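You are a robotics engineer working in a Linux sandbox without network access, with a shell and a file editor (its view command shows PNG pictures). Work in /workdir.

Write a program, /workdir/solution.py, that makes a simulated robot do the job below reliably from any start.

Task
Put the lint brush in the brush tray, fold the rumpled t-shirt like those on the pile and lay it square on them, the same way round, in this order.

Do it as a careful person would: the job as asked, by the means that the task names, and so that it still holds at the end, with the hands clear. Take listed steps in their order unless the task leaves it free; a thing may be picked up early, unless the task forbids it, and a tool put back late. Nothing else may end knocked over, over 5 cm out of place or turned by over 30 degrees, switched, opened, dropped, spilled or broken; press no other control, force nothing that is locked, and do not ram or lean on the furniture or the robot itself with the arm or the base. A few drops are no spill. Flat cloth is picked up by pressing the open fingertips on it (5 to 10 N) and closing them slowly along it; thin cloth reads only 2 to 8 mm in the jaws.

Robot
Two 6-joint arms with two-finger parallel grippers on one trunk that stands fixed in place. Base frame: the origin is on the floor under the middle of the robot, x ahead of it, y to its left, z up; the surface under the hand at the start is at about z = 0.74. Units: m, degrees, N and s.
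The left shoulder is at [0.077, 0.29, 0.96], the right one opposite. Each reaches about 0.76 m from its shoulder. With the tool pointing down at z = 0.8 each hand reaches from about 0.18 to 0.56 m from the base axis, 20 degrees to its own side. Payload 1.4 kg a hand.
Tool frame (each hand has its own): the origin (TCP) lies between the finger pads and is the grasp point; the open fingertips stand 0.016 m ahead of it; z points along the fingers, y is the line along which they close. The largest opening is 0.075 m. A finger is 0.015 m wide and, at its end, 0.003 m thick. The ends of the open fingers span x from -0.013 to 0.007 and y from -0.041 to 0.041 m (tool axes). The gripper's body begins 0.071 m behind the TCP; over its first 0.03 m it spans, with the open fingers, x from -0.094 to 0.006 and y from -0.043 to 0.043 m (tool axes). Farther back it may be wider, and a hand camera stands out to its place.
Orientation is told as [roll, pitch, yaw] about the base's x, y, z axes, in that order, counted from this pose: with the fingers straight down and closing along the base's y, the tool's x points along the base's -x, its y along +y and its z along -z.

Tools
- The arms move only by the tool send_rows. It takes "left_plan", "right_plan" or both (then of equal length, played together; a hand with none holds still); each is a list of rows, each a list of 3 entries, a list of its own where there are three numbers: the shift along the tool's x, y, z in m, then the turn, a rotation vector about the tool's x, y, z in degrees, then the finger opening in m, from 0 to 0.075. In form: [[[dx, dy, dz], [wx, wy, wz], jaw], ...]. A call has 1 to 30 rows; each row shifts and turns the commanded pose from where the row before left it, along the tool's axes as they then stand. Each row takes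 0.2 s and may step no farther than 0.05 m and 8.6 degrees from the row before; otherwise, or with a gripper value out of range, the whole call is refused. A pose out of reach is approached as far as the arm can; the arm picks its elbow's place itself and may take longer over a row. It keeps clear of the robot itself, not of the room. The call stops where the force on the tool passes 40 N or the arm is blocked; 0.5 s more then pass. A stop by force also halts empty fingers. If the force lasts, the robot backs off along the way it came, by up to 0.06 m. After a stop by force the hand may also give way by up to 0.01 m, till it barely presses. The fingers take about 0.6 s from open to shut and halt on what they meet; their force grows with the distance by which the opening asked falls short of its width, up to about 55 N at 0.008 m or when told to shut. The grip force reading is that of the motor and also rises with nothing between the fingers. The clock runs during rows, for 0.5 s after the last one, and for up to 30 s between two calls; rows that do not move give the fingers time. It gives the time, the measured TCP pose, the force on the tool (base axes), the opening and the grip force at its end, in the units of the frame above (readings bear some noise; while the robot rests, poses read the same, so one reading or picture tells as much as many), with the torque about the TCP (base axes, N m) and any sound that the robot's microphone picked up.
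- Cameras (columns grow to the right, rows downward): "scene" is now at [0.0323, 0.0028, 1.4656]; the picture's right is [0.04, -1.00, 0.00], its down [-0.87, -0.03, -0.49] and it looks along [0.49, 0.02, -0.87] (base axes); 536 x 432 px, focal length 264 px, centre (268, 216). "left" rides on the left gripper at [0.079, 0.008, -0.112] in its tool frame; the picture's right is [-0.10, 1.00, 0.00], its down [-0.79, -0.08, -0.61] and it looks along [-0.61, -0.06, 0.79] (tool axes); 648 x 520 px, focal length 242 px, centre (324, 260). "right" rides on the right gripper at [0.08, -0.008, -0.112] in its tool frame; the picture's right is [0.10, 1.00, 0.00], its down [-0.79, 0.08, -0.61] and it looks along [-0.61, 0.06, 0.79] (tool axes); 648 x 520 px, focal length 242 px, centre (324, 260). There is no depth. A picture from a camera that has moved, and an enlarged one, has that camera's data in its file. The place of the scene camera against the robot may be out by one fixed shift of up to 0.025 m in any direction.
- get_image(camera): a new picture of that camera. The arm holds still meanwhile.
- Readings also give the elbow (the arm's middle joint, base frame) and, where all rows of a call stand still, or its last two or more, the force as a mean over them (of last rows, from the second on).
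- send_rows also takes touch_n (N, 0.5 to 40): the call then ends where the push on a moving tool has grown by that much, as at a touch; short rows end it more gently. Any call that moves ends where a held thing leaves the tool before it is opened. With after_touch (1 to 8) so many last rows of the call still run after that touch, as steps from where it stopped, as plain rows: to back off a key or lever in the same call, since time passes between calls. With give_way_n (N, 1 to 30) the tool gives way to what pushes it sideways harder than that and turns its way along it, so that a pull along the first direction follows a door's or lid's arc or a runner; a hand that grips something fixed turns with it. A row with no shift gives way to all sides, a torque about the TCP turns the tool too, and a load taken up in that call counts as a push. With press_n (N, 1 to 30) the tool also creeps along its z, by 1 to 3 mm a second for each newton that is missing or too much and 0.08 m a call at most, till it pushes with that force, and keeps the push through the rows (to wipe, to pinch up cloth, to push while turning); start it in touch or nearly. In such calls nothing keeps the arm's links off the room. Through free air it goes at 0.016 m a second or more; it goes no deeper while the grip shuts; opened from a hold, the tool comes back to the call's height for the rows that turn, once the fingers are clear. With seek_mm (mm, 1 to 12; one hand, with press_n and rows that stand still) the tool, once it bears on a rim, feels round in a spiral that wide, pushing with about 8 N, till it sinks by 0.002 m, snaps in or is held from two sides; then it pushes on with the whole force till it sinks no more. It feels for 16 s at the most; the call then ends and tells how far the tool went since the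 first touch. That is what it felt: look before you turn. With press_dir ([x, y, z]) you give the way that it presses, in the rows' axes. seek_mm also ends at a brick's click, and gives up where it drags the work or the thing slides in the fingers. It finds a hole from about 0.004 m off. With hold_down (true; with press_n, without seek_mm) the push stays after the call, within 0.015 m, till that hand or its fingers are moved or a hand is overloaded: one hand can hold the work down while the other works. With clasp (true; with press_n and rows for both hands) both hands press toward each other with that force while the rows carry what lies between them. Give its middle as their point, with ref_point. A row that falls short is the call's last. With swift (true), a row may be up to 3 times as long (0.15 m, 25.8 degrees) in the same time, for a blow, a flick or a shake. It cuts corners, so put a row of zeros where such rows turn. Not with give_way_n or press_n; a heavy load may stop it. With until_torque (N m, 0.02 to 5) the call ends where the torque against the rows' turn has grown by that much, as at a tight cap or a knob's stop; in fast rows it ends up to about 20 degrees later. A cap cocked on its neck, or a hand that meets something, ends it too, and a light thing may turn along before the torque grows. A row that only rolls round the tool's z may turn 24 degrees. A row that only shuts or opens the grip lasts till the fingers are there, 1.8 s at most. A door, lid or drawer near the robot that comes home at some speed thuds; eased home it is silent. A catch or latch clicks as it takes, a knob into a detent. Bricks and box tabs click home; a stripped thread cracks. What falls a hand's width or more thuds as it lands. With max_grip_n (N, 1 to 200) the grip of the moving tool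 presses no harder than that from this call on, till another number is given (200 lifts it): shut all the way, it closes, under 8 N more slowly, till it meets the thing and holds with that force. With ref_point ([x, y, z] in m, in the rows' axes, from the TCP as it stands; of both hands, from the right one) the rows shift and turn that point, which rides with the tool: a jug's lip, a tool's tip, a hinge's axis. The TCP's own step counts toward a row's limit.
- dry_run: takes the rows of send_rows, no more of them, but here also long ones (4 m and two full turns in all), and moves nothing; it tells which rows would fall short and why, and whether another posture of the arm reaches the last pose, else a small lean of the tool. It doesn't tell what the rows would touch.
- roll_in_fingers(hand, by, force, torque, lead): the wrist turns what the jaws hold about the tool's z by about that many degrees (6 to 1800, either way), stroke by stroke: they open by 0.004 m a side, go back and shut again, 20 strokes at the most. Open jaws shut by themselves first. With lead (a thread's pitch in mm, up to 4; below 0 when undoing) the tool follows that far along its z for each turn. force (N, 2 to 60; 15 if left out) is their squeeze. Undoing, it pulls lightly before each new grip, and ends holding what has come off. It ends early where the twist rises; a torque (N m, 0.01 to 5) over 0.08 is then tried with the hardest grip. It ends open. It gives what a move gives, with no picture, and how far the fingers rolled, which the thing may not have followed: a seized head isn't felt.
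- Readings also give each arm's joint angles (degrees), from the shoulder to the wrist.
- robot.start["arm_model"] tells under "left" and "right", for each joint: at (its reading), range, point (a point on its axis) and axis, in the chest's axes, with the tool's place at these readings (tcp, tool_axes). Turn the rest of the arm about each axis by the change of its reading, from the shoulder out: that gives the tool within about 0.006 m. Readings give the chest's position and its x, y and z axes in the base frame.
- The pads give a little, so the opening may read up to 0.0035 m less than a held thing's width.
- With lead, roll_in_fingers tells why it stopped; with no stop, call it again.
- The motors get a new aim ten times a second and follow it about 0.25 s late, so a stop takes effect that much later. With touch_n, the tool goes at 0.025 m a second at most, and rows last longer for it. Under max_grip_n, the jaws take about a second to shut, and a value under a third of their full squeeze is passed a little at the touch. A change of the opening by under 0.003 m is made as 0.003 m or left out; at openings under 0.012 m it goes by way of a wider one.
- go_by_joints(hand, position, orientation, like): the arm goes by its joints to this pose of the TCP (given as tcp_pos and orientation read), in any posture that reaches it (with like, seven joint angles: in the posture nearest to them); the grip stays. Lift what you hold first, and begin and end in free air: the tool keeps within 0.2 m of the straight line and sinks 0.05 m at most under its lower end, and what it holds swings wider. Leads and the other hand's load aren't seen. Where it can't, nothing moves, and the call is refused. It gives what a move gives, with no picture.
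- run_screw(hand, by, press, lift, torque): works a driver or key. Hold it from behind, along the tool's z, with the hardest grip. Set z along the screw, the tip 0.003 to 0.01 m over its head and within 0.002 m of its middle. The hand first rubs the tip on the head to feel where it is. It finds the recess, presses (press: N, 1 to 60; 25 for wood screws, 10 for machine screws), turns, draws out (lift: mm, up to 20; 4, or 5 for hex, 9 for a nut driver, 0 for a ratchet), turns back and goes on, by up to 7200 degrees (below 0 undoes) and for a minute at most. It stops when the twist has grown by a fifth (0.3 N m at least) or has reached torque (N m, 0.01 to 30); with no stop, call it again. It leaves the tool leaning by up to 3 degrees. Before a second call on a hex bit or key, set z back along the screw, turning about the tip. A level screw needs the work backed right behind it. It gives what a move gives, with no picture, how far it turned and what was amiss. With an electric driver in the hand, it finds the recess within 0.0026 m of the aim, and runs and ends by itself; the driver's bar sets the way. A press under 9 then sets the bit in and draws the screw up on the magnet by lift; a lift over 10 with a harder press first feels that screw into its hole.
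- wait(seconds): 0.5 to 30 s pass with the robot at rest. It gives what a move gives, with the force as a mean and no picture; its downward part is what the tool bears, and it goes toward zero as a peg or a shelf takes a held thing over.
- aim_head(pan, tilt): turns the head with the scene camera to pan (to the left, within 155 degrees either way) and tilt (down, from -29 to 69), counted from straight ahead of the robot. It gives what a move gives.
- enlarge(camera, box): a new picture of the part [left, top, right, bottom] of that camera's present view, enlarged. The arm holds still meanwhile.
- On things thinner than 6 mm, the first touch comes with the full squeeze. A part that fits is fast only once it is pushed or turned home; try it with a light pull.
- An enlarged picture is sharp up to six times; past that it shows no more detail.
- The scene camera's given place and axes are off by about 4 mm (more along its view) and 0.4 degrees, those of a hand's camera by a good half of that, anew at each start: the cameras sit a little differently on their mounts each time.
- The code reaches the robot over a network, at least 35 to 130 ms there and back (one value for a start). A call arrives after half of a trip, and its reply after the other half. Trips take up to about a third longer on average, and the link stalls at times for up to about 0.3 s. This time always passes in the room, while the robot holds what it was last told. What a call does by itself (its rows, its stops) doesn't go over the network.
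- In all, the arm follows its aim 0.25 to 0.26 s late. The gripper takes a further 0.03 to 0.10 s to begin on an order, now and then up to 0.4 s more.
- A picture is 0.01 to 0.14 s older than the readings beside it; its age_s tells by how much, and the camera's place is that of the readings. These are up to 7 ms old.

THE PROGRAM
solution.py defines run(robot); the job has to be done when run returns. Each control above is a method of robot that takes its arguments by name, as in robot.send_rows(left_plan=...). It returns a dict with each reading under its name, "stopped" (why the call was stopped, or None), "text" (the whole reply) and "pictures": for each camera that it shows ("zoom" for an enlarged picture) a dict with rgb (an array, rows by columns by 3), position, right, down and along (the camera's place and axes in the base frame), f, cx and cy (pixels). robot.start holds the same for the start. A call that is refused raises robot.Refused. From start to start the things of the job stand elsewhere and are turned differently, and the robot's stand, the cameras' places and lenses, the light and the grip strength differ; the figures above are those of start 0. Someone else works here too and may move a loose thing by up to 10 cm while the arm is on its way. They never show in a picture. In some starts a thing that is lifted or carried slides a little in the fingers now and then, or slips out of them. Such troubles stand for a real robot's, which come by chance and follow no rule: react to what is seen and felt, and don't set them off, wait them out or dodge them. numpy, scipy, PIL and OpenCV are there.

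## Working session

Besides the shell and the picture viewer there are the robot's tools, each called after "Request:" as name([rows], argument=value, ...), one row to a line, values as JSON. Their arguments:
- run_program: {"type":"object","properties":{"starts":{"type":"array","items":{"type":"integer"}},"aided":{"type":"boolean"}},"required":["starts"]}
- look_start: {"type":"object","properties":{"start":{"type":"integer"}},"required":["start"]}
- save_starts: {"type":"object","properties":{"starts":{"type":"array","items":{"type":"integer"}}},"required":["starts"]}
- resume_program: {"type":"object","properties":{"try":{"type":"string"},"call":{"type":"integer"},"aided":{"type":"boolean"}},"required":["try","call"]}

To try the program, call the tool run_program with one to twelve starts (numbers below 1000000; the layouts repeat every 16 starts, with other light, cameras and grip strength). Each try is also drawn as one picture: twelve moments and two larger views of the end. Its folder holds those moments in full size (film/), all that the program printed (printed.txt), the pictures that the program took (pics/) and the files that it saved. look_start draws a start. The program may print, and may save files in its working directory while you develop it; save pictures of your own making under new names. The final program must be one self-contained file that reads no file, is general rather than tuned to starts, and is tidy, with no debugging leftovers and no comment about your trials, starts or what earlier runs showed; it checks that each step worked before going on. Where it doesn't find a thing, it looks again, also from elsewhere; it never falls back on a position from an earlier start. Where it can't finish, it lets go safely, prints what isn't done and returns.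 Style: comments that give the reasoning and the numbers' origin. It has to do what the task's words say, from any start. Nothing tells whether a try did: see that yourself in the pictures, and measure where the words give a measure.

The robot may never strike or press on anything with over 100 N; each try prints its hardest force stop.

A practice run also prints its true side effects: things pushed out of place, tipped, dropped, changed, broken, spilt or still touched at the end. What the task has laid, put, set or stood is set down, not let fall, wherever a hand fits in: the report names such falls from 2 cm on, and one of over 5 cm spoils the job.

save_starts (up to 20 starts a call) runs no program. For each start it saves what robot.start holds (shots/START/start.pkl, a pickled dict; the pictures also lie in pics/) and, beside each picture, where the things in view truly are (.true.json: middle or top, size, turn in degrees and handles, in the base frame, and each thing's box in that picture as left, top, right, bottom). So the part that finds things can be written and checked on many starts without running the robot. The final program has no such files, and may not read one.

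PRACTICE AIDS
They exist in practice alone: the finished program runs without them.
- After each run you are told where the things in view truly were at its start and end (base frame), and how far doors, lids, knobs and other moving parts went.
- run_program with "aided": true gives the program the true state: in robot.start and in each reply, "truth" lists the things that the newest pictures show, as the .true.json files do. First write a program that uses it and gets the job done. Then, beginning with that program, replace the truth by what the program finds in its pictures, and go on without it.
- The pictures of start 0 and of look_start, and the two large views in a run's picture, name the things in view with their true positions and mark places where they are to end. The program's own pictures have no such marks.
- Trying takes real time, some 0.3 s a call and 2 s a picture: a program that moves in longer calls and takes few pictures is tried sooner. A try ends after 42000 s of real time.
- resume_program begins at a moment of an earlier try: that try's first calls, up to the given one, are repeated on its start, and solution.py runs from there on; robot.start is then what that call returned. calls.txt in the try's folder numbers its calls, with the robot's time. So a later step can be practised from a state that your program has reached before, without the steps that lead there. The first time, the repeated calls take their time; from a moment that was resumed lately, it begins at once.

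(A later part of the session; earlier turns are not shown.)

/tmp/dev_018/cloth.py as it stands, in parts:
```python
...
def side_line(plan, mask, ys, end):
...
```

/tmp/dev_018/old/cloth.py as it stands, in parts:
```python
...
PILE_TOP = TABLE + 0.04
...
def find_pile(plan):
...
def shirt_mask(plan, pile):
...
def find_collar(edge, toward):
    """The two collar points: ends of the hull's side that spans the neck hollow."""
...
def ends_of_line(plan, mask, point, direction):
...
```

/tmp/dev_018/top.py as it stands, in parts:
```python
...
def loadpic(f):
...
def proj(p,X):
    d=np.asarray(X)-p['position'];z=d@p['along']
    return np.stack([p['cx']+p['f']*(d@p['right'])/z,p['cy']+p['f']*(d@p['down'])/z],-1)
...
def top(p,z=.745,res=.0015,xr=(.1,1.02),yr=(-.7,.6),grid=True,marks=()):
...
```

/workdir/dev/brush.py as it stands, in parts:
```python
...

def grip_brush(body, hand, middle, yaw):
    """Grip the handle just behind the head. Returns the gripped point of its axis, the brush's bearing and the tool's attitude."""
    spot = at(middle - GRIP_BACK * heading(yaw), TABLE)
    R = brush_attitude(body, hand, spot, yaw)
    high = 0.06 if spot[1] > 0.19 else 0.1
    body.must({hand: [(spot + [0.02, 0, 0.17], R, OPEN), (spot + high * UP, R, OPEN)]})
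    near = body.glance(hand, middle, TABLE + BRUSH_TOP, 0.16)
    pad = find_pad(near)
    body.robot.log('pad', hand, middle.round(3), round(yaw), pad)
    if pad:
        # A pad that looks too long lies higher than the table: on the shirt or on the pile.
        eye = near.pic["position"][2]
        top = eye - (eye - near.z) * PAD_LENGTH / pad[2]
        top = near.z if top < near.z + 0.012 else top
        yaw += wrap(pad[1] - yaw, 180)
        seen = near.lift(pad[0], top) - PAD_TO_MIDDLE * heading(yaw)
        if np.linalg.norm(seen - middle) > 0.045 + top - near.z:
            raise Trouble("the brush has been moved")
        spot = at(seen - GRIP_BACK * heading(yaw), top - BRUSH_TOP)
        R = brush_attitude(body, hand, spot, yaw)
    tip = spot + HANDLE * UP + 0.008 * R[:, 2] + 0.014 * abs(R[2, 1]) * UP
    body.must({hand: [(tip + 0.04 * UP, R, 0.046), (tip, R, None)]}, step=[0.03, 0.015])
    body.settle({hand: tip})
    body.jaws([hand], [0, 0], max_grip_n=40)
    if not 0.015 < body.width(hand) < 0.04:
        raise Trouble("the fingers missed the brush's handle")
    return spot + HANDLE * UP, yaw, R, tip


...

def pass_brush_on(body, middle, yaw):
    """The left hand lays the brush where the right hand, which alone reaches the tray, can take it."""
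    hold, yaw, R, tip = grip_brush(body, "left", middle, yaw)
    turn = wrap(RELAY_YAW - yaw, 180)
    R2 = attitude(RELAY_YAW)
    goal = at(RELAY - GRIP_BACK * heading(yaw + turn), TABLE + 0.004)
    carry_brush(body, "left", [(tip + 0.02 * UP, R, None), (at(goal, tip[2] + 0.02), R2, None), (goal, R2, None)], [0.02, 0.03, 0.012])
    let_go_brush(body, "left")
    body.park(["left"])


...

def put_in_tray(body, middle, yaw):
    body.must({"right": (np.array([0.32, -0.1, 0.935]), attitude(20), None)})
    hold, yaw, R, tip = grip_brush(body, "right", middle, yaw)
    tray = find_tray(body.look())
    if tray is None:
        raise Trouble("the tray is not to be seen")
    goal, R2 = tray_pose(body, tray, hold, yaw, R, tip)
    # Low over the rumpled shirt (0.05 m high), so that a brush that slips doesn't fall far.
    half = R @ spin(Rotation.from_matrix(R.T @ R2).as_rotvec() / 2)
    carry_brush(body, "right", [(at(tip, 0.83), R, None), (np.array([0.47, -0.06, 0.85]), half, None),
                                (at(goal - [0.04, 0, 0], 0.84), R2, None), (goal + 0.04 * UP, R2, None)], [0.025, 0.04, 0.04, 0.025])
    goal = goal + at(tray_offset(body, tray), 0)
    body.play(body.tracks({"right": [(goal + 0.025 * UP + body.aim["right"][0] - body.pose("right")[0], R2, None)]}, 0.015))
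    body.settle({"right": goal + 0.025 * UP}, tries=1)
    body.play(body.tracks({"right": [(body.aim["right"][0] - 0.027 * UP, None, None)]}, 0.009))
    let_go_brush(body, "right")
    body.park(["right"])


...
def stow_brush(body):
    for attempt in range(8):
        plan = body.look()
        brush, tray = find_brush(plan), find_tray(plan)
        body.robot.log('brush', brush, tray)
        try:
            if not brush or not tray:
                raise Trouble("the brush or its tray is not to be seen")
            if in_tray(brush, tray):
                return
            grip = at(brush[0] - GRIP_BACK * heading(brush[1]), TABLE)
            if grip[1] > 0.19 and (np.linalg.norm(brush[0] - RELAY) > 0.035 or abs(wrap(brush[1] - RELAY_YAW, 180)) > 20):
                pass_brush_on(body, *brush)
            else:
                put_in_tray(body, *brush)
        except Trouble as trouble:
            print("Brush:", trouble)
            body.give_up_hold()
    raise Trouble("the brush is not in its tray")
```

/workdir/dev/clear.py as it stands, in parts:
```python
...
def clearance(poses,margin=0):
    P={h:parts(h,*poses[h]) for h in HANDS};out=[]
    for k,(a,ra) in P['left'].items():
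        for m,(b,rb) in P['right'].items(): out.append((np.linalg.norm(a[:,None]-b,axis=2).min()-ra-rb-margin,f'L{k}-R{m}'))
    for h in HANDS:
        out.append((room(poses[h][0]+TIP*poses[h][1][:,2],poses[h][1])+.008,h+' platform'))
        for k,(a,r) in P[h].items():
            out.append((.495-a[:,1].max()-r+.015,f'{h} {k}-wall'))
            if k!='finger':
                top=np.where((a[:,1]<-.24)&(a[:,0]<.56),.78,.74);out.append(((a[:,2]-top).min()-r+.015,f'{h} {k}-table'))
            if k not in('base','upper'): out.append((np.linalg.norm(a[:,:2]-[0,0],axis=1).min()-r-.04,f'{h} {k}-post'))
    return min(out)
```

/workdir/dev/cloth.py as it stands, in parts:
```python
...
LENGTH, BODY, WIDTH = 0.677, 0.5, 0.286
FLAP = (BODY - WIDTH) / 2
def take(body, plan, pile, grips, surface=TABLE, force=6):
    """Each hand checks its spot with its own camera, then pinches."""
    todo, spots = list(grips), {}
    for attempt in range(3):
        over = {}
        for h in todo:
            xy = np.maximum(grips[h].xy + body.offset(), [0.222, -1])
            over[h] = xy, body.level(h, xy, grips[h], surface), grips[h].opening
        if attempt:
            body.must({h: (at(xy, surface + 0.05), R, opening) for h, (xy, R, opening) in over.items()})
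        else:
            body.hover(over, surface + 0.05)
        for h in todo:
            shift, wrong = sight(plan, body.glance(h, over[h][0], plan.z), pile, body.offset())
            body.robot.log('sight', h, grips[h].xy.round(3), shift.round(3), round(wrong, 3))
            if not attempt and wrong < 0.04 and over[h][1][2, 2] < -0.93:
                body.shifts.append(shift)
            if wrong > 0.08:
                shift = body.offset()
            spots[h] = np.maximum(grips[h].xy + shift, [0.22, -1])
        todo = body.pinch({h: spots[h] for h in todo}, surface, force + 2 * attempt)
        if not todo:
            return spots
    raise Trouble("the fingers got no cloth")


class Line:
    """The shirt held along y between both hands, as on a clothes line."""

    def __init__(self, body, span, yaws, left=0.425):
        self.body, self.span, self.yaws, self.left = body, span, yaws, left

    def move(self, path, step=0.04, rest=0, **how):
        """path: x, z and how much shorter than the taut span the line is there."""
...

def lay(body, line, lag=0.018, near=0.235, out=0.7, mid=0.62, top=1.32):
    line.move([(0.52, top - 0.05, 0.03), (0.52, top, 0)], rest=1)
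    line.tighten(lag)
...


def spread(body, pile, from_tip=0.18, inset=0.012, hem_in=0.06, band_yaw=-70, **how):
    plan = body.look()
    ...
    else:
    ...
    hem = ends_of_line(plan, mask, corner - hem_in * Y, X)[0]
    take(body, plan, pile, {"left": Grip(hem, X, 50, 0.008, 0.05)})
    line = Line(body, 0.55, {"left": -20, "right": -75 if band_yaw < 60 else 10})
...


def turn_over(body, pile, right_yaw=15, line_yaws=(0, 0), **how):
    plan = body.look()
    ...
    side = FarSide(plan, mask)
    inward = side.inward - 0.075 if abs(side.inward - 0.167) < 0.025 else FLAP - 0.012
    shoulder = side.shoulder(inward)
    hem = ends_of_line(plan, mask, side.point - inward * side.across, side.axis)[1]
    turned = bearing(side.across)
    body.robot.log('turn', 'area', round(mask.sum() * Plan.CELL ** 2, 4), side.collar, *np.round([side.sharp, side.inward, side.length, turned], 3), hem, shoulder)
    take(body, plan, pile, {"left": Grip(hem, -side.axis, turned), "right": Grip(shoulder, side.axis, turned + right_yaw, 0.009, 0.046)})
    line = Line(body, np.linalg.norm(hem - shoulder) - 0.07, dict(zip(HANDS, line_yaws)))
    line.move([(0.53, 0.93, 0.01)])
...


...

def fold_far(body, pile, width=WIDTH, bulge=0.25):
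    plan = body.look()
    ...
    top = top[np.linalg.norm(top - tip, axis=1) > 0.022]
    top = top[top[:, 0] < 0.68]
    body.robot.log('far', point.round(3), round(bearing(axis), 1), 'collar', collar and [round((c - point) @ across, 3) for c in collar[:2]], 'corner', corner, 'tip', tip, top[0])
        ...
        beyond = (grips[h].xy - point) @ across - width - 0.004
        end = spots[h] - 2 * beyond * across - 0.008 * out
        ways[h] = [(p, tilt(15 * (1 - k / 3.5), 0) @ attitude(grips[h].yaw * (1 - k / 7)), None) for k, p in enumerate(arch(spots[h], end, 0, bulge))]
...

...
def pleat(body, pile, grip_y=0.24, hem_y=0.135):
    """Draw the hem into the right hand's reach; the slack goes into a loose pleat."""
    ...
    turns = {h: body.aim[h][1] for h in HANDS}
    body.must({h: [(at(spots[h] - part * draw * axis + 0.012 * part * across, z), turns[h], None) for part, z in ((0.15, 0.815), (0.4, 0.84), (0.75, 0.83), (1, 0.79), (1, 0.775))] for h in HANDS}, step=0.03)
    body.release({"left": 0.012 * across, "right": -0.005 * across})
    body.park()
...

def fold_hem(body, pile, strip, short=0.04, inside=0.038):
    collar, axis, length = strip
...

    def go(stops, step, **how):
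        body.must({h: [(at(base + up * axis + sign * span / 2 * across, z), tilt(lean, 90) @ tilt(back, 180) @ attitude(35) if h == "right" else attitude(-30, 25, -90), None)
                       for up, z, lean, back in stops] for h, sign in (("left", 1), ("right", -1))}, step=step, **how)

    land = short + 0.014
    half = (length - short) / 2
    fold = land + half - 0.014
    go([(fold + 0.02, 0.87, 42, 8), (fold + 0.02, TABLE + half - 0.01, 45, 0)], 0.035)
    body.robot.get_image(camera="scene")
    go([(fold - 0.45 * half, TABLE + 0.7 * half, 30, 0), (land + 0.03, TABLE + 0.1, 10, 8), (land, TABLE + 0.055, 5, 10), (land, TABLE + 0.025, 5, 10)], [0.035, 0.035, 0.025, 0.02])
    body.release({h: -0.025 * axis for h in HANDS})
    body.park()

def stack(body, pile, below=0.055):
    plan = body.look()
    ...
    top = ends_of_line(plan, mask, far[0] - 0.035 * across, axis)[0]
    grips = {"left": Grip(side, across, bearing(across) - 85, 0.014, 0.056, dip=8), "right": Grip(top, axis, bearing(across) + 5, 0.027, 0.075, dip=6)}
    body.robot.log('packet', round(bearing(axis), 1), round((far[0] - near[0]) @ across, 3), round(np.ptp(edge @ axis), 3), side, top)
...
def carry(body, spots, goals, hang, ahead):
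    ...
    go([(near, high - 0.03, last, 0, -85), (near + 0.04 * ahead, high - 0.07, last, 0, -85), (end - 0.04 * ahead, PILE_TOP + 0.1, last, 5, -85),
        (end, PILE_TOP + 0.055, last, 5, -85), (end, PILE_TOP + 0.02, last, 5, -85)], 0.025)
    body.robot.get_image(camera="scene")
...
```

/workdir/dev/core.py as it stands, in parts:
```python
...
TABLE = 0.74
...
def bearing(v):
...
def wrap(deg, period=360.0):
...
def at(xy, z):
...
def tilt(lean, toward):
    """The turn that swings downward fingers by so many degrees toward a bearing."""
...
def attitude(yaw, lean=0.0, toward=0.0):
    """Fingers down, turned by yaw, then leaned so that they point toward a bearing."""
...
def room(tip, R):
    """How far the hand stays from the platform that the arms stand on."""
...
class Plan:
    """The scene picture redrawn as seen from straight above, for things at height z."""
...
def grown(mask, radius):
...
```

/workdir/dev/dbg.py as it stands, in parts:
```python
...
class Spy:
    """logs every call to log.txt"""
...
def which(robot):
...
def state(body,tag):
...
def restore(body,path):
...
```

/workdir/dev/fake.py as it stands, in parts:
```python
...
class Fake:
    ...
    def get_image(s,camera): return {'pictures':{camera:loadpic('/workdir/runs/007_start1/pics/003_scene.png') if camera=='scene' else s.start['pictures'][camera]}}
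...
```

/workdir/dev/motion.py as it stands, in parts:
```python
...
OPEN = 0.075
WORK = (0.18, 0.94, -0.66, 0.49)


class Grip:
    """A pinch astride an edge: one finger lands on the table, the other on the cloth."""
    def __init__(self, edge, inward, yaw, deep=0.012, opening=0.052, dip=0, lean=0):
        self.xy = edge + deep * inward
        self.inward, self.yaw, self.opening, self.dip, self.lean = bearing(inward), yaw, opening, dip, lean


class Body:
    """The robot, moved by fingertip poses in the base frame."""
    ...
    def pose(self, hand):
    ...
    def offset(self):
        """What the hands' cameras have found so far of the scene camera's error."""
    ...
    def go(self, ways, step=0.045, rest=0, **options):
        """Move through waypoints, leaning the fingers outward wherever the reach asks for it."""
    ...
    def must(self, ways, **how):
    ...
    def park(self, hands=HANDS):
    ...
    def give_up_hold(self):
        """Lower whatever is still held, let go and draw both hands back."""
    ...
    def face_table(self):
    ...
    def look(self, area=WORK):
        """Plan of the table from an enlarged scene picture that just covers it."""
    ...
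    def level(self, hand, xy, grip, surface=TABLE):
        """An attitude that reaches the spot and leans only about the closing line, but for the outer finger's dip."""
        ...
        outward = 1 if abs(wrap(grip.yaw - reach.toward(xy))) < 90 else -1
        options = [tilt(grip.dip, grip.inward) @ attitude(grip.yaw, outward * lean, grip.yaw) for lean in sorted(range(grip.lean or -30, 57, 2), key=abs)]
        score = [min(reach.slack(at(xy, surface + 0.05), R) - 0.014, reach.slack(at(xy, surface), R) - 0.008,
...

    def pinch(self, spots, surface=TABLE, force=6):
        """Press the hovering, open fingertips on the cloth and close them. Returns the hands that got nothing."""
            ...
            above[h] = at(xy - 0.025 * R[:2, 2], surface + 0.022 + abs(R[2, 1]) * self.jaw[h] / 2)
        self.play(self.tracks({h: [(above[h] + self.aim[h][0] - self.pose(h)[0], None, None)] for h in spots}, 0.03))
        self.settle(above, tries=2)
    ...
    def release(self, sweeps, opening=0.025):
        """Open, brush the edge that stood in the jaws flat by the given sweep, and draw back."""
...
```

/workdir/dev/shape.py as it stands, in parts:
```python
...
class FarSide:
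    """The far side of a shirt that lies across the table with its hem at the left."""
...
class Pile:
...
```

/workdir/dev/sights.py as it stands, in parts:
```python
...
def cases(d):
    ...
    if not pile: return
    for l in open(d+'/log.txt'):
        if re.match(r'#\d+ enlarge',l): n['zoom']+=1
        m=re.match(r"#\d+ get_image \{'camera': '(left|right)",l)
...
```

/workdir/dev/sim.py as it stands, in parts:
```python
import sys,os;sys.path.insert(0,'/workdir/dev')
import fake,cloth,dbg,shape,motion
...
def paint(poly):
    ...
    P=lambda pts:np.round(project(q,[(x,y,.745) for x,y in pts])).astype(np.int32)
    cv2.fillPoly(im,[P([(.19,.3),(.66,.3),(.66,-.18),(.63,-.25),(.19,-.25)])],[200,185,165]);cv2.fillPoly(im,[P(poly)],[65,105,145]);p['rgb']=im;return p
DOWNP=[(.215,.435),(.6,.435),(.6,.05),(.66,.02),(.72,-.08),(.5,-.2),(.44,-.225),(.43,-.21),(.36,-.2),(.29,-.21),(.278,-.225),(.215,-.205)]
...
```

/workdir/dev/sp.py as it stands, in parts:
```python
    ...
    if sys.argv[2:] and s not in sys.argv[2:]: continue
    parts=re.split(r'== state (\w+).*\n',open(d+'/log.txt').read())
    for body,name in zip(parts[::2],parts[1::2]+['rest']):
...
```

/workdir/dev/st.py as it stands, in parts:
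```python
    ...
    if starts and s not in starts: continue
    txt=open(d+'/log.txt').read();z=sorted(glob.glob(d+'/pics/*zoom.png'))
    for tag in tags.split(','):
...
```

View /workdir/view/a.png

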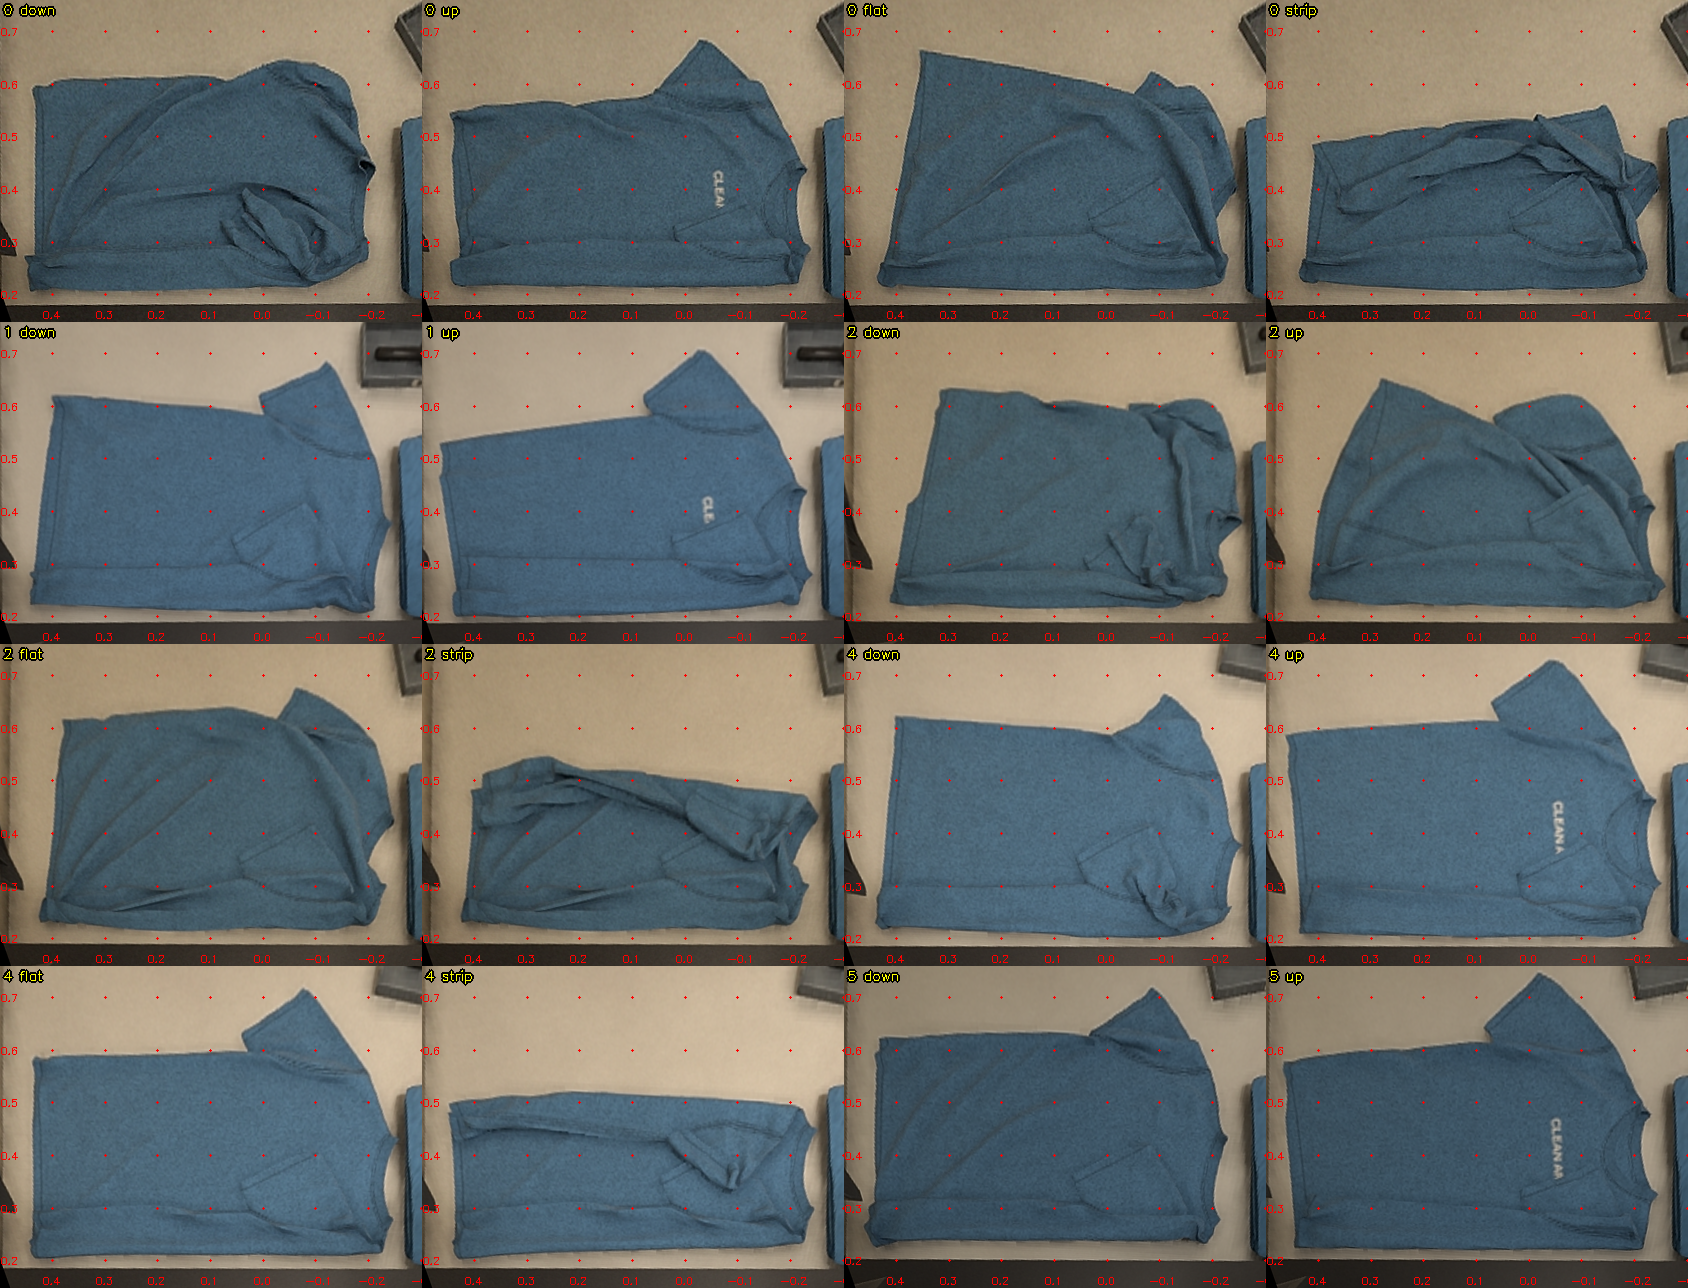

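```bash
cd /workdir; cat dev/top.py; cat > /tmp/lays.py <<'E'
import sys,glob,re;sys.path.insert(0,'/workdir/dev')
from cloth import *
from top import loadpic
def plan_of(f,z=.745):
    p=loadpic(f);return Plan(dict(p,position=p['position']+np.array([.004,.001,-.013])),z,WORK)
def states(run,tags):
    for d in sorted(glob.glob(f'/workdir/runs/{run}_start*'),key=lambda d:int(d.split('start')[-1])):
        txt=open(d+'/log.txt').read();z=sorted(glob.glob(d+'/pics/*zoom.png'))
        for m in re.finditer(r'== state (\w+)',txt):
            k=len(re.findall(r'#\d+ enlarge',txt[:m.start()]))
            if m.group(1).rstrip('0123456789') in tags and k<len(z): yield d.split('/')[-1].replace('_start',':'),m.group(1),z[k]
E
cp /tmp/lays.py dev/lays.py; cd dev; python3 - <<'E'
from lays import *
for run in('018','019','020'):
  for d,tag,f in states(run,('down','up','flat')):
    plan=plan_of(f)
    try:
        pm=find_pile(plan_of('/workdir/runs/020_start4/pics/'+sorted(x.split('/')[-1] for x in glob.glob('/workdir/runs/020_start4/pics/*zoom.png'))[3]))
        mask=shirt_mask(plan,pm);s=FarSide(plan,mask);edge=s.edge
        low,high=np.percentile(edge[:,1],[1,99]);p,a=side_line(plan,mask,np.linspace(low+.06,high-.05,25),0);ac=np.array([a[1],-a[0]])
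        c=find_collar(edge,-a);inner=~grown(~mask,.012)
        white=inner&~plan.blue
        print(d,tag,'area %.3f'%(mask.sum()*4e-6),'skew %.1f'%(bearing(s.axis)-bearing(a)),'wide %.3f'%((s.point-p)@ac),'len %.3f'%np.ptp(edge@a),'collar',c and sorted(round(float((q-p)@ac),3) for q in c[:2]),c and round(wrap(bearing(c[2])-bearing(-a))),'in %.3f'%s.inward,'tip %.3f'%((s.tip-s.point)@s.across),'white',white.sum())
    except Exception as e: print(d,tag,repr(e))
E
```

```text
import sys,json,cv2,numpy as np
def loadpic(f):
    p=json.load(open(f.replace('.png','.json')));p={k:np.array(v) if isinstance(v,list) else v for k,v in p.items()};p['rgb']=cv2.imread(f)[...,::-1];return p
def proj(p,X):
    d=np.asarray(X)-p['position'];z=d@p['along']
    return np.stack([p['cx']+p['f']*(d@p['right'])/z,p['cy']+p['f']*(d@p['down'])/z],-1)
def ray(p,u,v,z=.74):
    d=p['along']+p['right']*(u-p['cx'])/p['f']+p['down']*(v-p['cy'])/p['f']
    return p['position']+d*(z-p['position'][2])/d[2]
def top(p,z=.745,res=.0015,xr=(.1,1.02),yr=(-.7,.6),grid=True,marks=()):
    xs=np.arange(xr[1],xr[0],-res);ys=np.arange(yr[1],yr[0],-res)
    X=np.stack(np.broadcast_arrays(xs[:,None],ys[None],z),-1);uv=proj(p,X).astype(np.float32)
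    im=cv2.remap(np.ascontiguousarray(p['rgb'][...,::-1]),uv[...,0]-.5,uv[...,1]-.5,cv2.INTER_CUBIC)
    if grid:
        for x in np.arange(np.ceil(xr[0]*10),xr[1]*10)/10:
            v=int((xr[1]-x)/res);cv2.putText(im,f'{x:.1f}',(0,v+4),0,.35,(0,0,255),1)
            for y in np.arange(np.ceil(yr[0]*10),yr[1]*10)/10: cv2.circle(im,(int((yr[1]-y)/res),v),1,(0,0,255),-1)
        for y in np.arange(np.ceil(yr[0]*10),yr[1]*10)/10: cv2.putText(im,f'{y:.1f}',(int((yr[1]-y)/res)-10,im.shape[0]-4),0,.35,(0,0,255),1)
    for m in marks: cv2.drawMarker(im,(int((yr[1]-m[1])/res),int((xr[1]-m[0])/res)),(0,255,0),0,8)
    return im
if __name__=='__main__':
    from mont import mont
    mont([top(loadpic(f),res=float(sys.argv[3])) for f in sys.argv[4:]],sys.argv[1],int(sys.argv[2]),1,[f[-30:] for f in sys.argv[4:]])
018:0 flat area 0.231 skew -2.5 wide 0.361 len 0.659 collar [0.021, 0.143] -19 in 0.194 tip 0.074 white 0
018:1 flat area 0.202 skew -13.3 wide 0.338 len 0.634 collar None None in 0.139 tip 0.105 white 0
018:2 flat area 0.230 skew -17.2 wide 0.374 len 0.671 collar [0.024, 0.145] -18 in 0.110 tip 0.105 white 0
018:3 flat area 0.237 skew -3.3 wide 0.354 len 0.677 collar [0.028, 0.163] -9 in 0.159 tip 0.119 white 0
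018:4 flat area 0.215 skew 7.0 wide 0.346 len 0.624 collar [0.029, 0.179] 1 in 0.217 tip -0.001 white 0Traceback (most recent call last):
  File "<stdin>", line 3, in <module>
  File "/workdir/dev/lays.py", line 8, in states
    txt=open(d+'/log.txt').read();z=sorted(glob.glob(d+'/pics/*zoom.png'))
        ~~~~^^^^^^^^^^^^^^
FileNotFoundError: [Errno 2] No such file or directory: '/workdir/runs/019_start0/log.txt'
```

```bash
cd /workdir/dev; cat > /tmp/m1.py <<'E'
import sys;sys.path.insert(0,'/workdir/dev')
from lays import *
pm=find_pile(plan_of(sorted(glob.glob('/workdir/runs/020_start4/pics/*zoom.png'))[3]))
for run in sys.argv[1:]:
  for d,tag,f in states(run,('down','up','flat')):
    plan=plan_of(f)
    try:
        mask=shirt_mask(plan,pm);s=FarSide(plan,mask);edge=s.edge
        low,high=np.percentile(edge[:,1],[1,99]);p,a=side_line(plan,mask,np.linspace(low+.06,high-.05,25),0);ac=np.array([a[1],-a[0]])
        c=find_collar(edge,-a);inner=~grown(~mask,.012)
        white=inner&~plan.blue
        L=np.log(plan.light);dog=cv2.GaussianBlur(L,(0,0),1.5)-cv2.GaussianBlur(L,(0,0),5)
        zone=~grown(~mask,.025)&((plan.xy-p)@ac>.13)&(plan.xy[...,1]>.1)
        print(d,tag,'area %.3f'%(mask.sum()*4e-6),'skew %.1f'%(bearing(s.axis)-bearing(a)),'wide %.3f'%((s.point-p)@ac),'len %.3f'%np.ptp(edge@a),'collar',c and sorted(round(float((q-p)@ac),3) for q in c[:2]),c and round(wrap(bearing(c[2])-bearing(-a))),'in %.3f'%s.inward,'tip %.3f'%((s.tip-s.point)@s.across),'white',white.sum(),(inner&(dog>.13)).sum(),'rough %.3f'%dog[zone].std())
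    except Exception as e: print(d,tag,repr(e))
E
python3 /tmp/m1.py 020
```

```text
020:0 down area 0.251 skew 0.2 wide 0.401 len 0.664 collar [0.052, 0.215] -6 in 0.182 tip 0.011 white 0 414 rough 0.031
020:0 up area 0.241 skew 2.7 wide 0.346 len 0.682 collar [0.076, 0.226] 3 in 0.147 tip 0.104 white 98 149 rough 0.020
020:0 flat area 0.250 skew -9.9 wide 0.421 len 0.681 collar [0.049, 0.193] -7 in 0.148 tip 0.024 white 0 144 rough 0.020
020:1 down area 0.255 skew -3.6 wide 0.388 len 0.681 collar [0.008, 0.166] -11 in 0.186 tip 0.103 white 0 0 rough 0.011
020:1 up area 0.255 skew 5.4 wide 0.356 len 0.697 collar [0.063, 0.219] 1 in 0.182 tip 0.105 white 78 104 rough 0.010
020:2 down area 0.234 skew -6.4 wide 0.395 len 0.665 collar None None in 0.190 tip 0.027 white 0 218 rough 0.013
020:2 up area 0.228 skew -3.8 wide 0.382 len 0.672 collar [0.048, 0.195] 9 in 0.164 tip 0.028 white 0 176 rough 0.022
020:2 flat area 0.254 skew 4.7 wide 0.409 len 0.669 collar [0.077, 0.206] -7 in 0.230 tip 0.020 white 0 113 rough 0.020
020:4 down area 0.256 skew -1.8 wide 0.394 len 0.684 collar [0.058, 0.18] -8 in 0.196 tip 0.072 white 0 0 rough 0.011
020:4 up area 0.282 skew 4.0 wide 0.395 len 0.709 collar [0.105, 0.263] 4 in 0.168 tip 0.100 white 197 186 rough 0.010
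020:4 flat area 0.268 skew 1.0 wide 0.378 len 0.697 collar [0.065, 0.217] -4 in 0.170 tip 0.119 white 0 0 rough 0.011
020:5 down area 0.261 skew 2.1 wide 0.390 len 0.684 collar [0.039, 0.189] -5 in 0.210 tip 0.074 white 0 0 rough 0.016
020:5 up area 0.274 skew 5.2 wide 0.373 len 0.707 collar [0.108, 0.258] 6 in 0.162 tip 0.119 white 237 234 rough 0.011
```

```bash
cd /workdir; cp dev/cloth.py dev/old/cloth_B.py; cp dev/motion.py dev/old/motion_B.py; python3 - <<'E'
s=open('dev/motion.py').read()
s=s.replace('''        self.xy = edge + deep * inward
        self.inward, self.yaw, self.opening, self.dip, self.lean = bearing(inward), yaw, opening, dip, lean
''','''        self.edge, self.inward, self.xy = edge, inward, edge + deep * inward
        self.yaw, self.opening, self.dip, self.lean = yaw, opening, dip, lean

    def spot(self, shift, R):
        """Where the hand goes and how wide it opens: next to the wall or the platform it stays back and opens wider."""
        xy = np.minimum(self.xy + shift, [1, LEFTMOST])
        while room(at(xy, TABLE - 0.015), R) < 0.009:
            xy = xy + [0.001, 0]
        return xy, min(self.opening + 2 * max((xy - self.xy - shift) @ self.inward, 0), OPEN)
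''')
s=s.replace('''WORK = (0.18, 0.94, -0.66, 0.49)
''','''WORK = (0.18, 0.94, -0.66, 0.49)
LEFTMOST = 0.438
''')
s=s.replace('tilt(grip.dip, grip.inward)','tilt(grip.dip, bearing(grip.inward))')
s=s.replace('''    def pinch(self, spots, surface=TABLE, force=6):''','''    def pinch(self, spots, surface=TABLE, force=6, openings={}):''')
s=s.replace('''[(above[h] + self.aim[h][0] - self.pose(h)[0], None, None)] for h in spots}, 0.03))''','''[(above[h] + self.aim[h][0] - self.pose(h)[0], None, openings.get(h))] for h in spots}, 0.03))''')
open('dev/motion.py','w').write(s)

s=open('dev/cloth.py').read()
s=s.replace('''            xy = np.maximum(grips[h].xy + body.offset(), [0.222, -1])
            over[h] = xy, body.level(h, xy, grips[h], surface), grips[h].opening
''','''            R = body.level(h, np.maximum(grips[h].xy + body.offset(), [0.235, -1]), grips[h], surface)
            xy, opening = grips[h].spot(body.offset(), R)
            over[h] = xy, R, opening
''')
s=s.replace('''            spots[h] = np.maximum(grips[h].xy + shift, [0.22, -1])
        todo = body.pinch({h: spots[h] for h in todo}, surface, force + 2 * attempt)''','''            spots[h], openings[h] = grips[h].spot(shift, over[h][1])
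        todo = body.pinch({h: spots[h] for h in todo}, surface, force + 2 * attempt, openings)''')
s=s.replace('todo, spots = list(grips), {}','todo, spots, openings = list(grips), {}, {}')
s=s.replace('yaws, left=0.425','yaws, left=0.42').replace('near=0.235, out=0.7, mid=0.62','near=0.252, out=0.7, mid=0.63')
s=s.replace('from_tip=0.18, inset=0.012, hem_in=0.06, band_yaw=-70','from_tip=0.19, inset=0.012, hem_in=0.06, band_yaw=125')
s=s.replace('''Grip(hem, X, 50, 0.008, 0.05)''','''Grip(hem, X, 50, 0.008, 0.05, dip=3)''')
s=s.replace('''    inward = side.inward - 0.075 if abs(side.inward - 0.167) < 0.025 else FLAP - 0.012
    shoulder = side.shoulder(inward)
    hem = ends_of_line(plan, mask, side.point - inward * side.across, side.axis)[1]
''','''    if side.sharp > 0.009 and 0.13 < side.inward < 0.225:
        shoulder = side.top[np.argmin(np.abs(np.linalg.norm(side.top - side.collar, axis=1) - 0.084))]
    else:
        shoulder = side.shoulder(0.09)
    hem = ends_of_line(plan, mask, side.corner - 0.088 * side.across, side.axis)[1]
''')
s=s.replace('''Grip(hem, -side.axis, turned), "right"''','''Grip(hem, -side.axis, turned, dip=3), "right"''')
s=s.replace('''line = Line(body, np.linalg.norm(hem - shoulder) - 0.07, dict''','''line = Line(body, min(np.linalg.norm(hem - shoulder) - 0.045, 0.6), dict''')
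s=s.replace('def turn_over(body, pile, right_yaw=15, line_yaws=(0, 0), **how)','def turn_over(body, pile, right_yaw=15, line_yaws=(-20, 50), **how)')
s=s.replace('def fold_far(body, pile, width=WIDTH, bulge=0.25)','def fold_far(body, pile, width=0.28, bulge=0.25, slack=0.002)').replace('- 0.008 * out','- slack * out')
s=s.replace('top = top[top[:, 0] < 0.68]','top = top[top[:, 0] < 0.69]')
s=s.replace('spots[h] - part * draw * axis + 0.012 * part * across','spots[h] - part * draw * axis')
s=s.replace('body.release({"left": 0.012 * across, "right": -0.005 * across})','body.release({"left": 0.008 * across, "right": -0.008 * across})')
s=s.replace('''    land = short + 0.014
    half = (length - short) / 2
    fold = land + half - 0.014
    go([(fold + 0.02, 0.87, 42, 8), (fold + 0.02, TABLE + half - 0.01, 45, 0)], 0.035)
    body.robot.get_image(camera="scene")
    go([(fold - 0.45 * half''','''    land = short + 0.036
    half = (length - short) / 2
    fold = short + half
    go([(fold + 0.01, 0.87, 42, 8), (fold + 0.04, 1.0, 45, 0), (fold + 0.05, TABLE + half + pull, 50, 0)], 0.035)
    body.robot.get_image(camera="scene")
    go([(fold + 0.015, TABLE + half - 0.01, 45, 0), (fold - 0.45 * half''')
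s=s.replace('[0.035, 0.035, 0.025, 0.02])\n    body.release({h: -0.025 * axis','[0.03, 0.035, 0.035, 0.025, 0.02])\n    body.release({h: -0.025 * axis')
s=s.replace('strip, short=0.04, inside=0.038)','strip, short=0.033, inside=0.038, pull=0.07)')
s=s.replace('def stack(body, pile, below=0.055)','def stack(body, pile, below=0.048)').replace('0.014, 0.056, dip=8)','0.014, 0.056, dip=6)')
open('dev/cloth.py','w').write(s)

s=open('dev/brush.py').read()
s=s.replace('def grip_brush(body, hand, middle, yaw):','def grip_brush(body, hand, middle, yaw, on_cloth):')
s=s.replace('top = near.z if top < near.z + 0.012 else top','top = np.clip(top, near.z, near.z + 0.045) if on_cloth else near.z')
s=s.replace('def pass_brush_on(body, middle, yaw):','def pass_brush_on(body, middle, yaw, on_cloth):').replace('grip_brush(body, "left", middle, yaw)','grip_brush(body, "left", middle, yaw, on_cloth)')
s=s.replace('def put_in_tray(body, middle, yaw):','def put_in_tray(body, middle, yaw, on_cloth):').replace('grip_brush(body, "right", middle, yaw)','grip_brush(body, "right", middle, yaw, on_cloth)')
s=s.replace('''            if grip[1] > 0.19 and''','''            on_cloth = plan.blue[np.linalg.norm(plan.xy - grip[:2], axis=-1) < 0.04].mean() > 0.35
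            if grip[1] > 0.19 and''').replace('pass_brush_on(body, *brush)','pass_brush_on(body, *brush, on_cloth)').replace('put_in_tray(body, *brush)','put_in_tray(body, *brush, on_cloth)')
open('dev/brush.py','w').write(s)

s=open('dev/sim.py').read()
s=s.replace("cv2.fillPoly(im,[P(poly)]","cv2.fillPoly(im,[P([(x+.012,y) for x,y in poly])]")
open('dev/sim.py','w').write(s)
E
python3 dev/sim.py
```

```text
[ 0.36881494 -0.389617  ] 0.3566902160644531 0.2831850891113281 0.8615261912345886
-- spread from call 1
-- turn from call 26
-- far from call 44
-- pleat from call 52
CLOSE call 58 0.014 right platform 2 [[0.5, -0.05, 0.79], [0.23, -0.14, 0.79]]
-- hem from call 60
CLOSE call 66 0.002 Lcam-Rrail2 12 [[0.48, 0.12, 0.8], [0.28, 0.11, 0.82]]
CLOSE call 67 0.001 Lcam-Rrail2 0 [[0.48, 0.12, 0.78], [0.28, 0.11, 0.82]]
CLOSE call 68 0.002 Lcam-Rrail2 0 [[0.48, 0.12, 0.77], [0.28, 0.11, 0.82]]
CLOSE call 69 0.005 Lcam-Rrail2 0 [[0.48, 0.12, 0.76], [0.28, 0.11, 0.82]]
CLOSE call 70 0.001 Lcam-Rrail2 0 [[0.48, 0.12, 0.79], [0.28, 0.11, 0.82]]
CLOSE call 72 0.009 Lcam-Rrail2 16 [[0.47, -0.13, 0.81], [0.27, -0.14, 0.81]]
CLOSE call 73 0.009 Lcam-Rrail2 0 [[0.47, -0.13, 0.78], [0.27, -0.14, 0.78]]
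-- stack from call 75
211.8
```

```bash
cd /workdir; python3 - <<'E'
s=open('dev/cloth.py').read()
s=s.replace('''    def go(stops, step, **how):
        body.must({h: [(at(base''','''    def go(stops, step, move=body.must, **how):
        move({h: [(at(base''')
s=s.replace('TABLE + half + pull, 50, 0)], 0.035)','TABLE + half + pull, 50, 0)], 0.035, body.go)')
open('dev/cloth.py','w').write(s)
s=open('dev/clear.py').read()
s=s.replace("-ra-rb-margin,f'L{k}-R{m}'","-ra-rb-margin-(.02 if margin and 'upper' in (k,m) else 0),f'L{k}-R{m}'")
open('dev/clear.py','w').write(s)
E
python3 dev/sim.py | sed -n '/pleat/,$p'
cat > solution.py <<'E'
import sys;sys.path.insert(0,'/workdir/dev')
from cloth import *
import dbg,traceback
def run(robot):
    n=dbg.which(robot)%6;robot=dbg.Spy(robot);b=Body(robot);b.face_table();b.park()
    try:
        stow_brush(b);dbg.state(b,'brush')
        pile=Pile(b.look());b.pile=pile
        spread(b,pile);dbg.state(b,'down')
        turn_over(b,pile);dbg.state(b,'up')
        turn_over(b,pile);dbg.state(b,'flat')
        fold_far(b,pile);dbg.state(b,'strip')
        s=pleat(b,pile);print(s);dbg.state(b,'pleat')
        fold_hem(b,pile,s,pull=[.06,.09][n%2]);dbg.state(b,'packet')
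        stack(b,pile);dbg.state(b,'done')
    except Exception as e: print(repr(e),traceback.format_exc().split('\n')[-6:-3]);b.give_up_hold()
    b.look();b.look((.16,.62,-.6,-.2))
E
```

```text
-- pleat from call 52
CLOSE call 58 0.014 right platform 2 [[0.5, -0.05, 0.79], [0.23, -0.14, 0.79]]
-- hem from call 60
CLOSE call 66 0.002 Lcam-Rrail2 12 [[0.48, 0.12, 0.8], [0.28, 0.11, 0.82]]
CLOSE call 67 0.001 Lcam-Rrail2 0 [[0.48, 0.12, 0.78], [0.28, 0.11, 0.82]]
CLOSE call 68 0.002 Lcam-Rrail2 0 [[0.48, 0.12, 0.77], [0.28, 0.11, 0.82]]
CLOSE call 69 0.005 Lcam-Rrail2 0 [[0.48, 0.12, 0.76], [0.28, 0.11, 0.82]]
CLOSE call 70 0.001 Lcam-Rrail2 0 [[0.48, 0.12, 0.79], [0.28, 0.11, 0.82]]
CLOSE call 72 0.009 Lcam-Rrail2 16 [[0.47, -0.13, 0.81], [0.27, -0.14, 0.81]]
CLOSE call 73 0.009 Lcam-Rrail2 0 [[0.47, -0.13, 0.78], [0.27, -0.14, 0.78]]
-- stack from call 75
CLOSE call 87 0.009 Lcam-Rupper 17 [[0.18, -0.25, 1.13], [0.21, -0.49, 1.14]]
CLOSE call 88 0.003 Lcam-Rupper 0 [[0.18, -0.25, 1.13], [0.21, -0.49, 1.13]]
211.8
```

```bash
cd /workdir; cp solution.py /tmp/full.py; cat > solution.py <<'E'
import sys;sys.path.insert(0,'/workdir/dev')
from cloth import *
import dbg,traceback,clear
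def run(robot):
    robot=dbg.Spy(robot);b=Body(robot);dbg.restore(b,'/workdir/runs/020_start4/state_strip.pkl');pile=b.pile
    b.must=lambda ways,**how:b.go(ways,**how)
    spots={'left':np.array([.24,-.165]),'right':np.array([.475,-.195])}
    b.go({'left':[(np.array([.3,.1,.9]),attitude(-40),0),(at(spots['left'],.82),tilt(42,-90)@attitude(-80),0)]})
    b.go({'right':[(np.array([.42,-.3,.92]),attitude(5),0),(at(spots['right'],.81),attitude(5),0)]})
    goals={'left':pile.middle+[.103,.128],'right':pile.middle+[.133,-.108]}
    carry(b,spots,goals,.3,np.array([1.,0]))
E
```

```text
(no output)
```

Request:
resume_program(try="020_start4", call=108, aided=true)

```text
start 4: the program ran to its end; ended at 228 s after 13 calls; force stops 0; side effects: none; picture: runs/030_start4/film.png
truly, at the start (base frame, m): lint brush middle [0.328, 0.245, 0.752], turned -20.0 degrees; cleanroom t-shirt middle [0.451, -0.041, 0.754], its own corners (two of the hem, then the upper outer ends) [[0.212, 0.164, 0.742], [0.201, -0.19, 0.764], [0.577, -0.237, 0.743], [0.594, 0.231, 0.747]], the middle of its top edge [0.597, -0.049, 0.77], 44% lying open; folded cleanroom t-shirt middle [0.367, -0.396, 0.769], turned -89.0 degrees; folded cleanroom t-shirt middle [0.385, -0.403, 0.749], turned -91.0 degrees
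truly, at the end (base frame, m): lint brush middle [0.744, -0.353, 0.756], turned -102.0 degrees; brush tray top [0.733, -0.345, 0.744], turned -102.0 degrees; cleanroom t-shirt middle [0.361, 0.078, 0.747], its own corners (two of the hem, then the upper outer ends) [[0.291, 0.432, 0.75], [0.448, 0.43, 0.757], [0.349, -0.092, 0.766], [0.41, -0.102, 0.746]], the middle of its top edge [0.368, -0.221, 0.742], 55% lying open; folded cleanroom t-shirt middle [0.367, -0.395, 0.769], turned -88.0 degrees; folded cleanroom t-shirt middle [0.385, -0.402, 0.749], turned -91.0 degrees
```

```bash
cd /workdir; python3 dev/stage.py 030 rest
```

```text
===== runs/030_start4
#1  14 t=203.9 |l [.242 -.153 .849] [-8 -41 -76] F [-1 5 1] w .0 g 13.5
#2  11 t=206.7 |r [.471 -.196 .837] [-0 -0 5] F [-11 -2 -0] w .0 g 11.8
carry {left: array([ .24  -.165]) right: array([ .475 -.195]) {left: array([ .462 -.271 ]) right: array([ .492 -.507 ]) .3
#3  11 t=209.6 |l [.241 -.075 1.139] [-41 -7 -7] F [-4 4 -7] w .0 g 13.3 |r [.462 -.116 1.130] [21 -39 -8] F [4 1 4] w .0 g 11.8
#5  21 t=214.4 |l [.172 -.263 1.130] [-59 -3 0] F [3 -8 3] w .0 g 13.1 |r [.201 -.501 1.137] [14 -23 -88] F [1 -2 3] w .0 g 11.8
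#8  23 t=219.7 |l [.458 -.263 .824] [-64 -10 5] F [-5 5 2] w .0 g 13.6 |r [.494 -.507 .832] [1 -0 -84] F [-3 1 1] w .0 g 11.8
#11  10 t=222.6 |l [.435 -.192 .892] [-65 -10 5] F [6 -5 -2] w .03 g .0 |r [.526 -.503 .909] [15 -8 -85] F [2 -1 0] w .03 g .0
#12  10 t=225.2 |l [.301 -.003 1.008] [-1 -8 -44] F [6 -8 3] w .03 g .0
#13  11 t=227.9 |l [.199 .328 1.035] [0 -15 0] F [1 -2 2] w .075 g .1 |r [.180 -.480 1.009] [-0 -10 -49] F [2 0 -0] w .075 g .0
```

View /workdir/runs/030_start4/film.png

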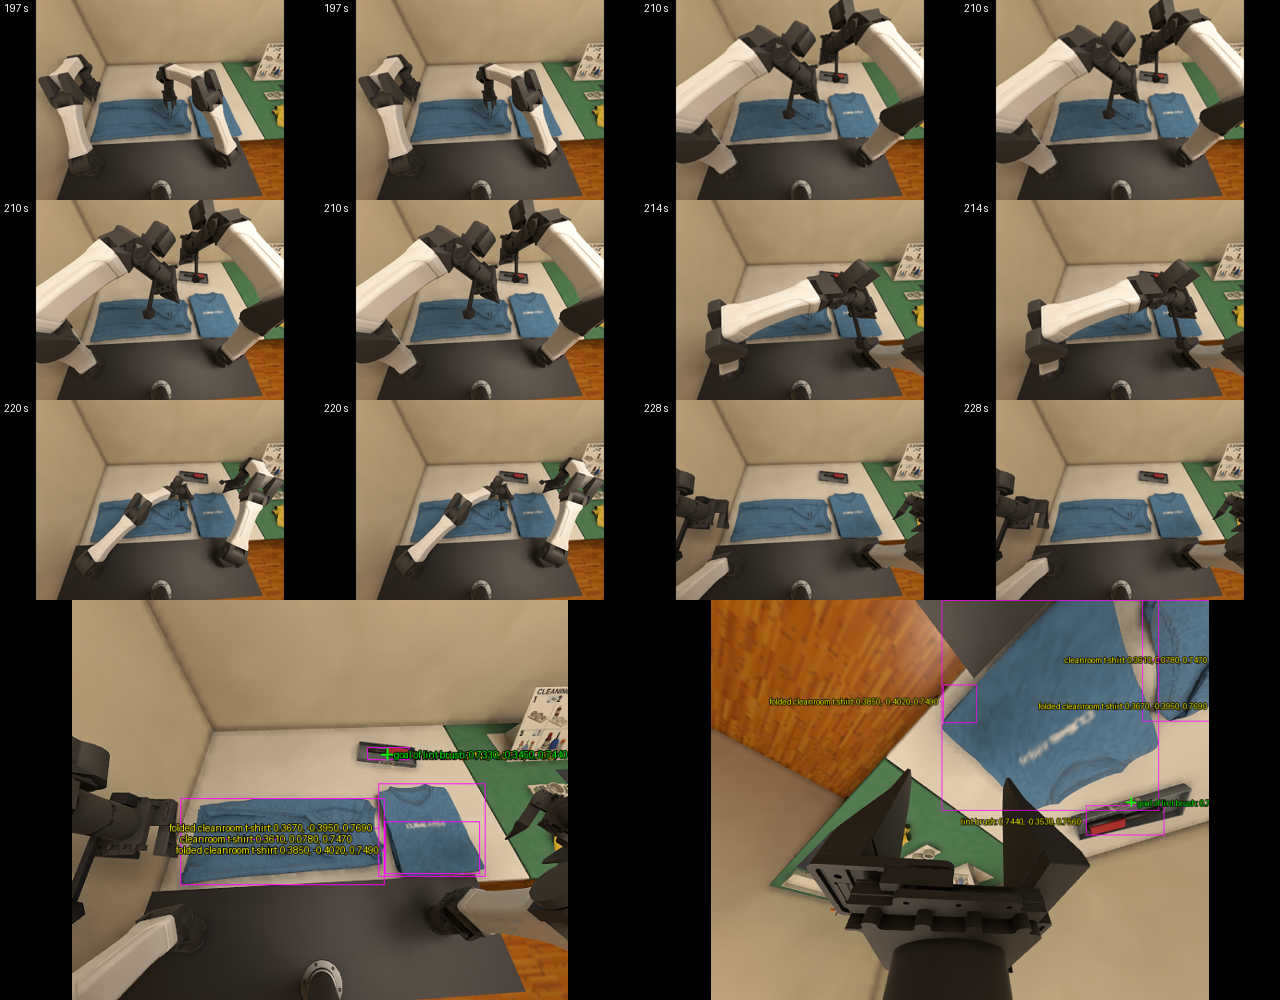

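```bash
cd /workdir; cp /tmp/full.py solution.py; python3 - <<'E'
s=open('dev/cloth.py').read()
s=s.replace('(end, PILE_TOP + 0.055, last, 5, -85), (end, PILE_TOP + 0.02, last, 5, -85)]','(end, PILE_TOP + 0.06, last, 5, -85), (end, PILE_TOP + 0.03, last, 5, -85)]')
open('dev/cloth.py','w').write(s)
E
```

```text
(no output)
```

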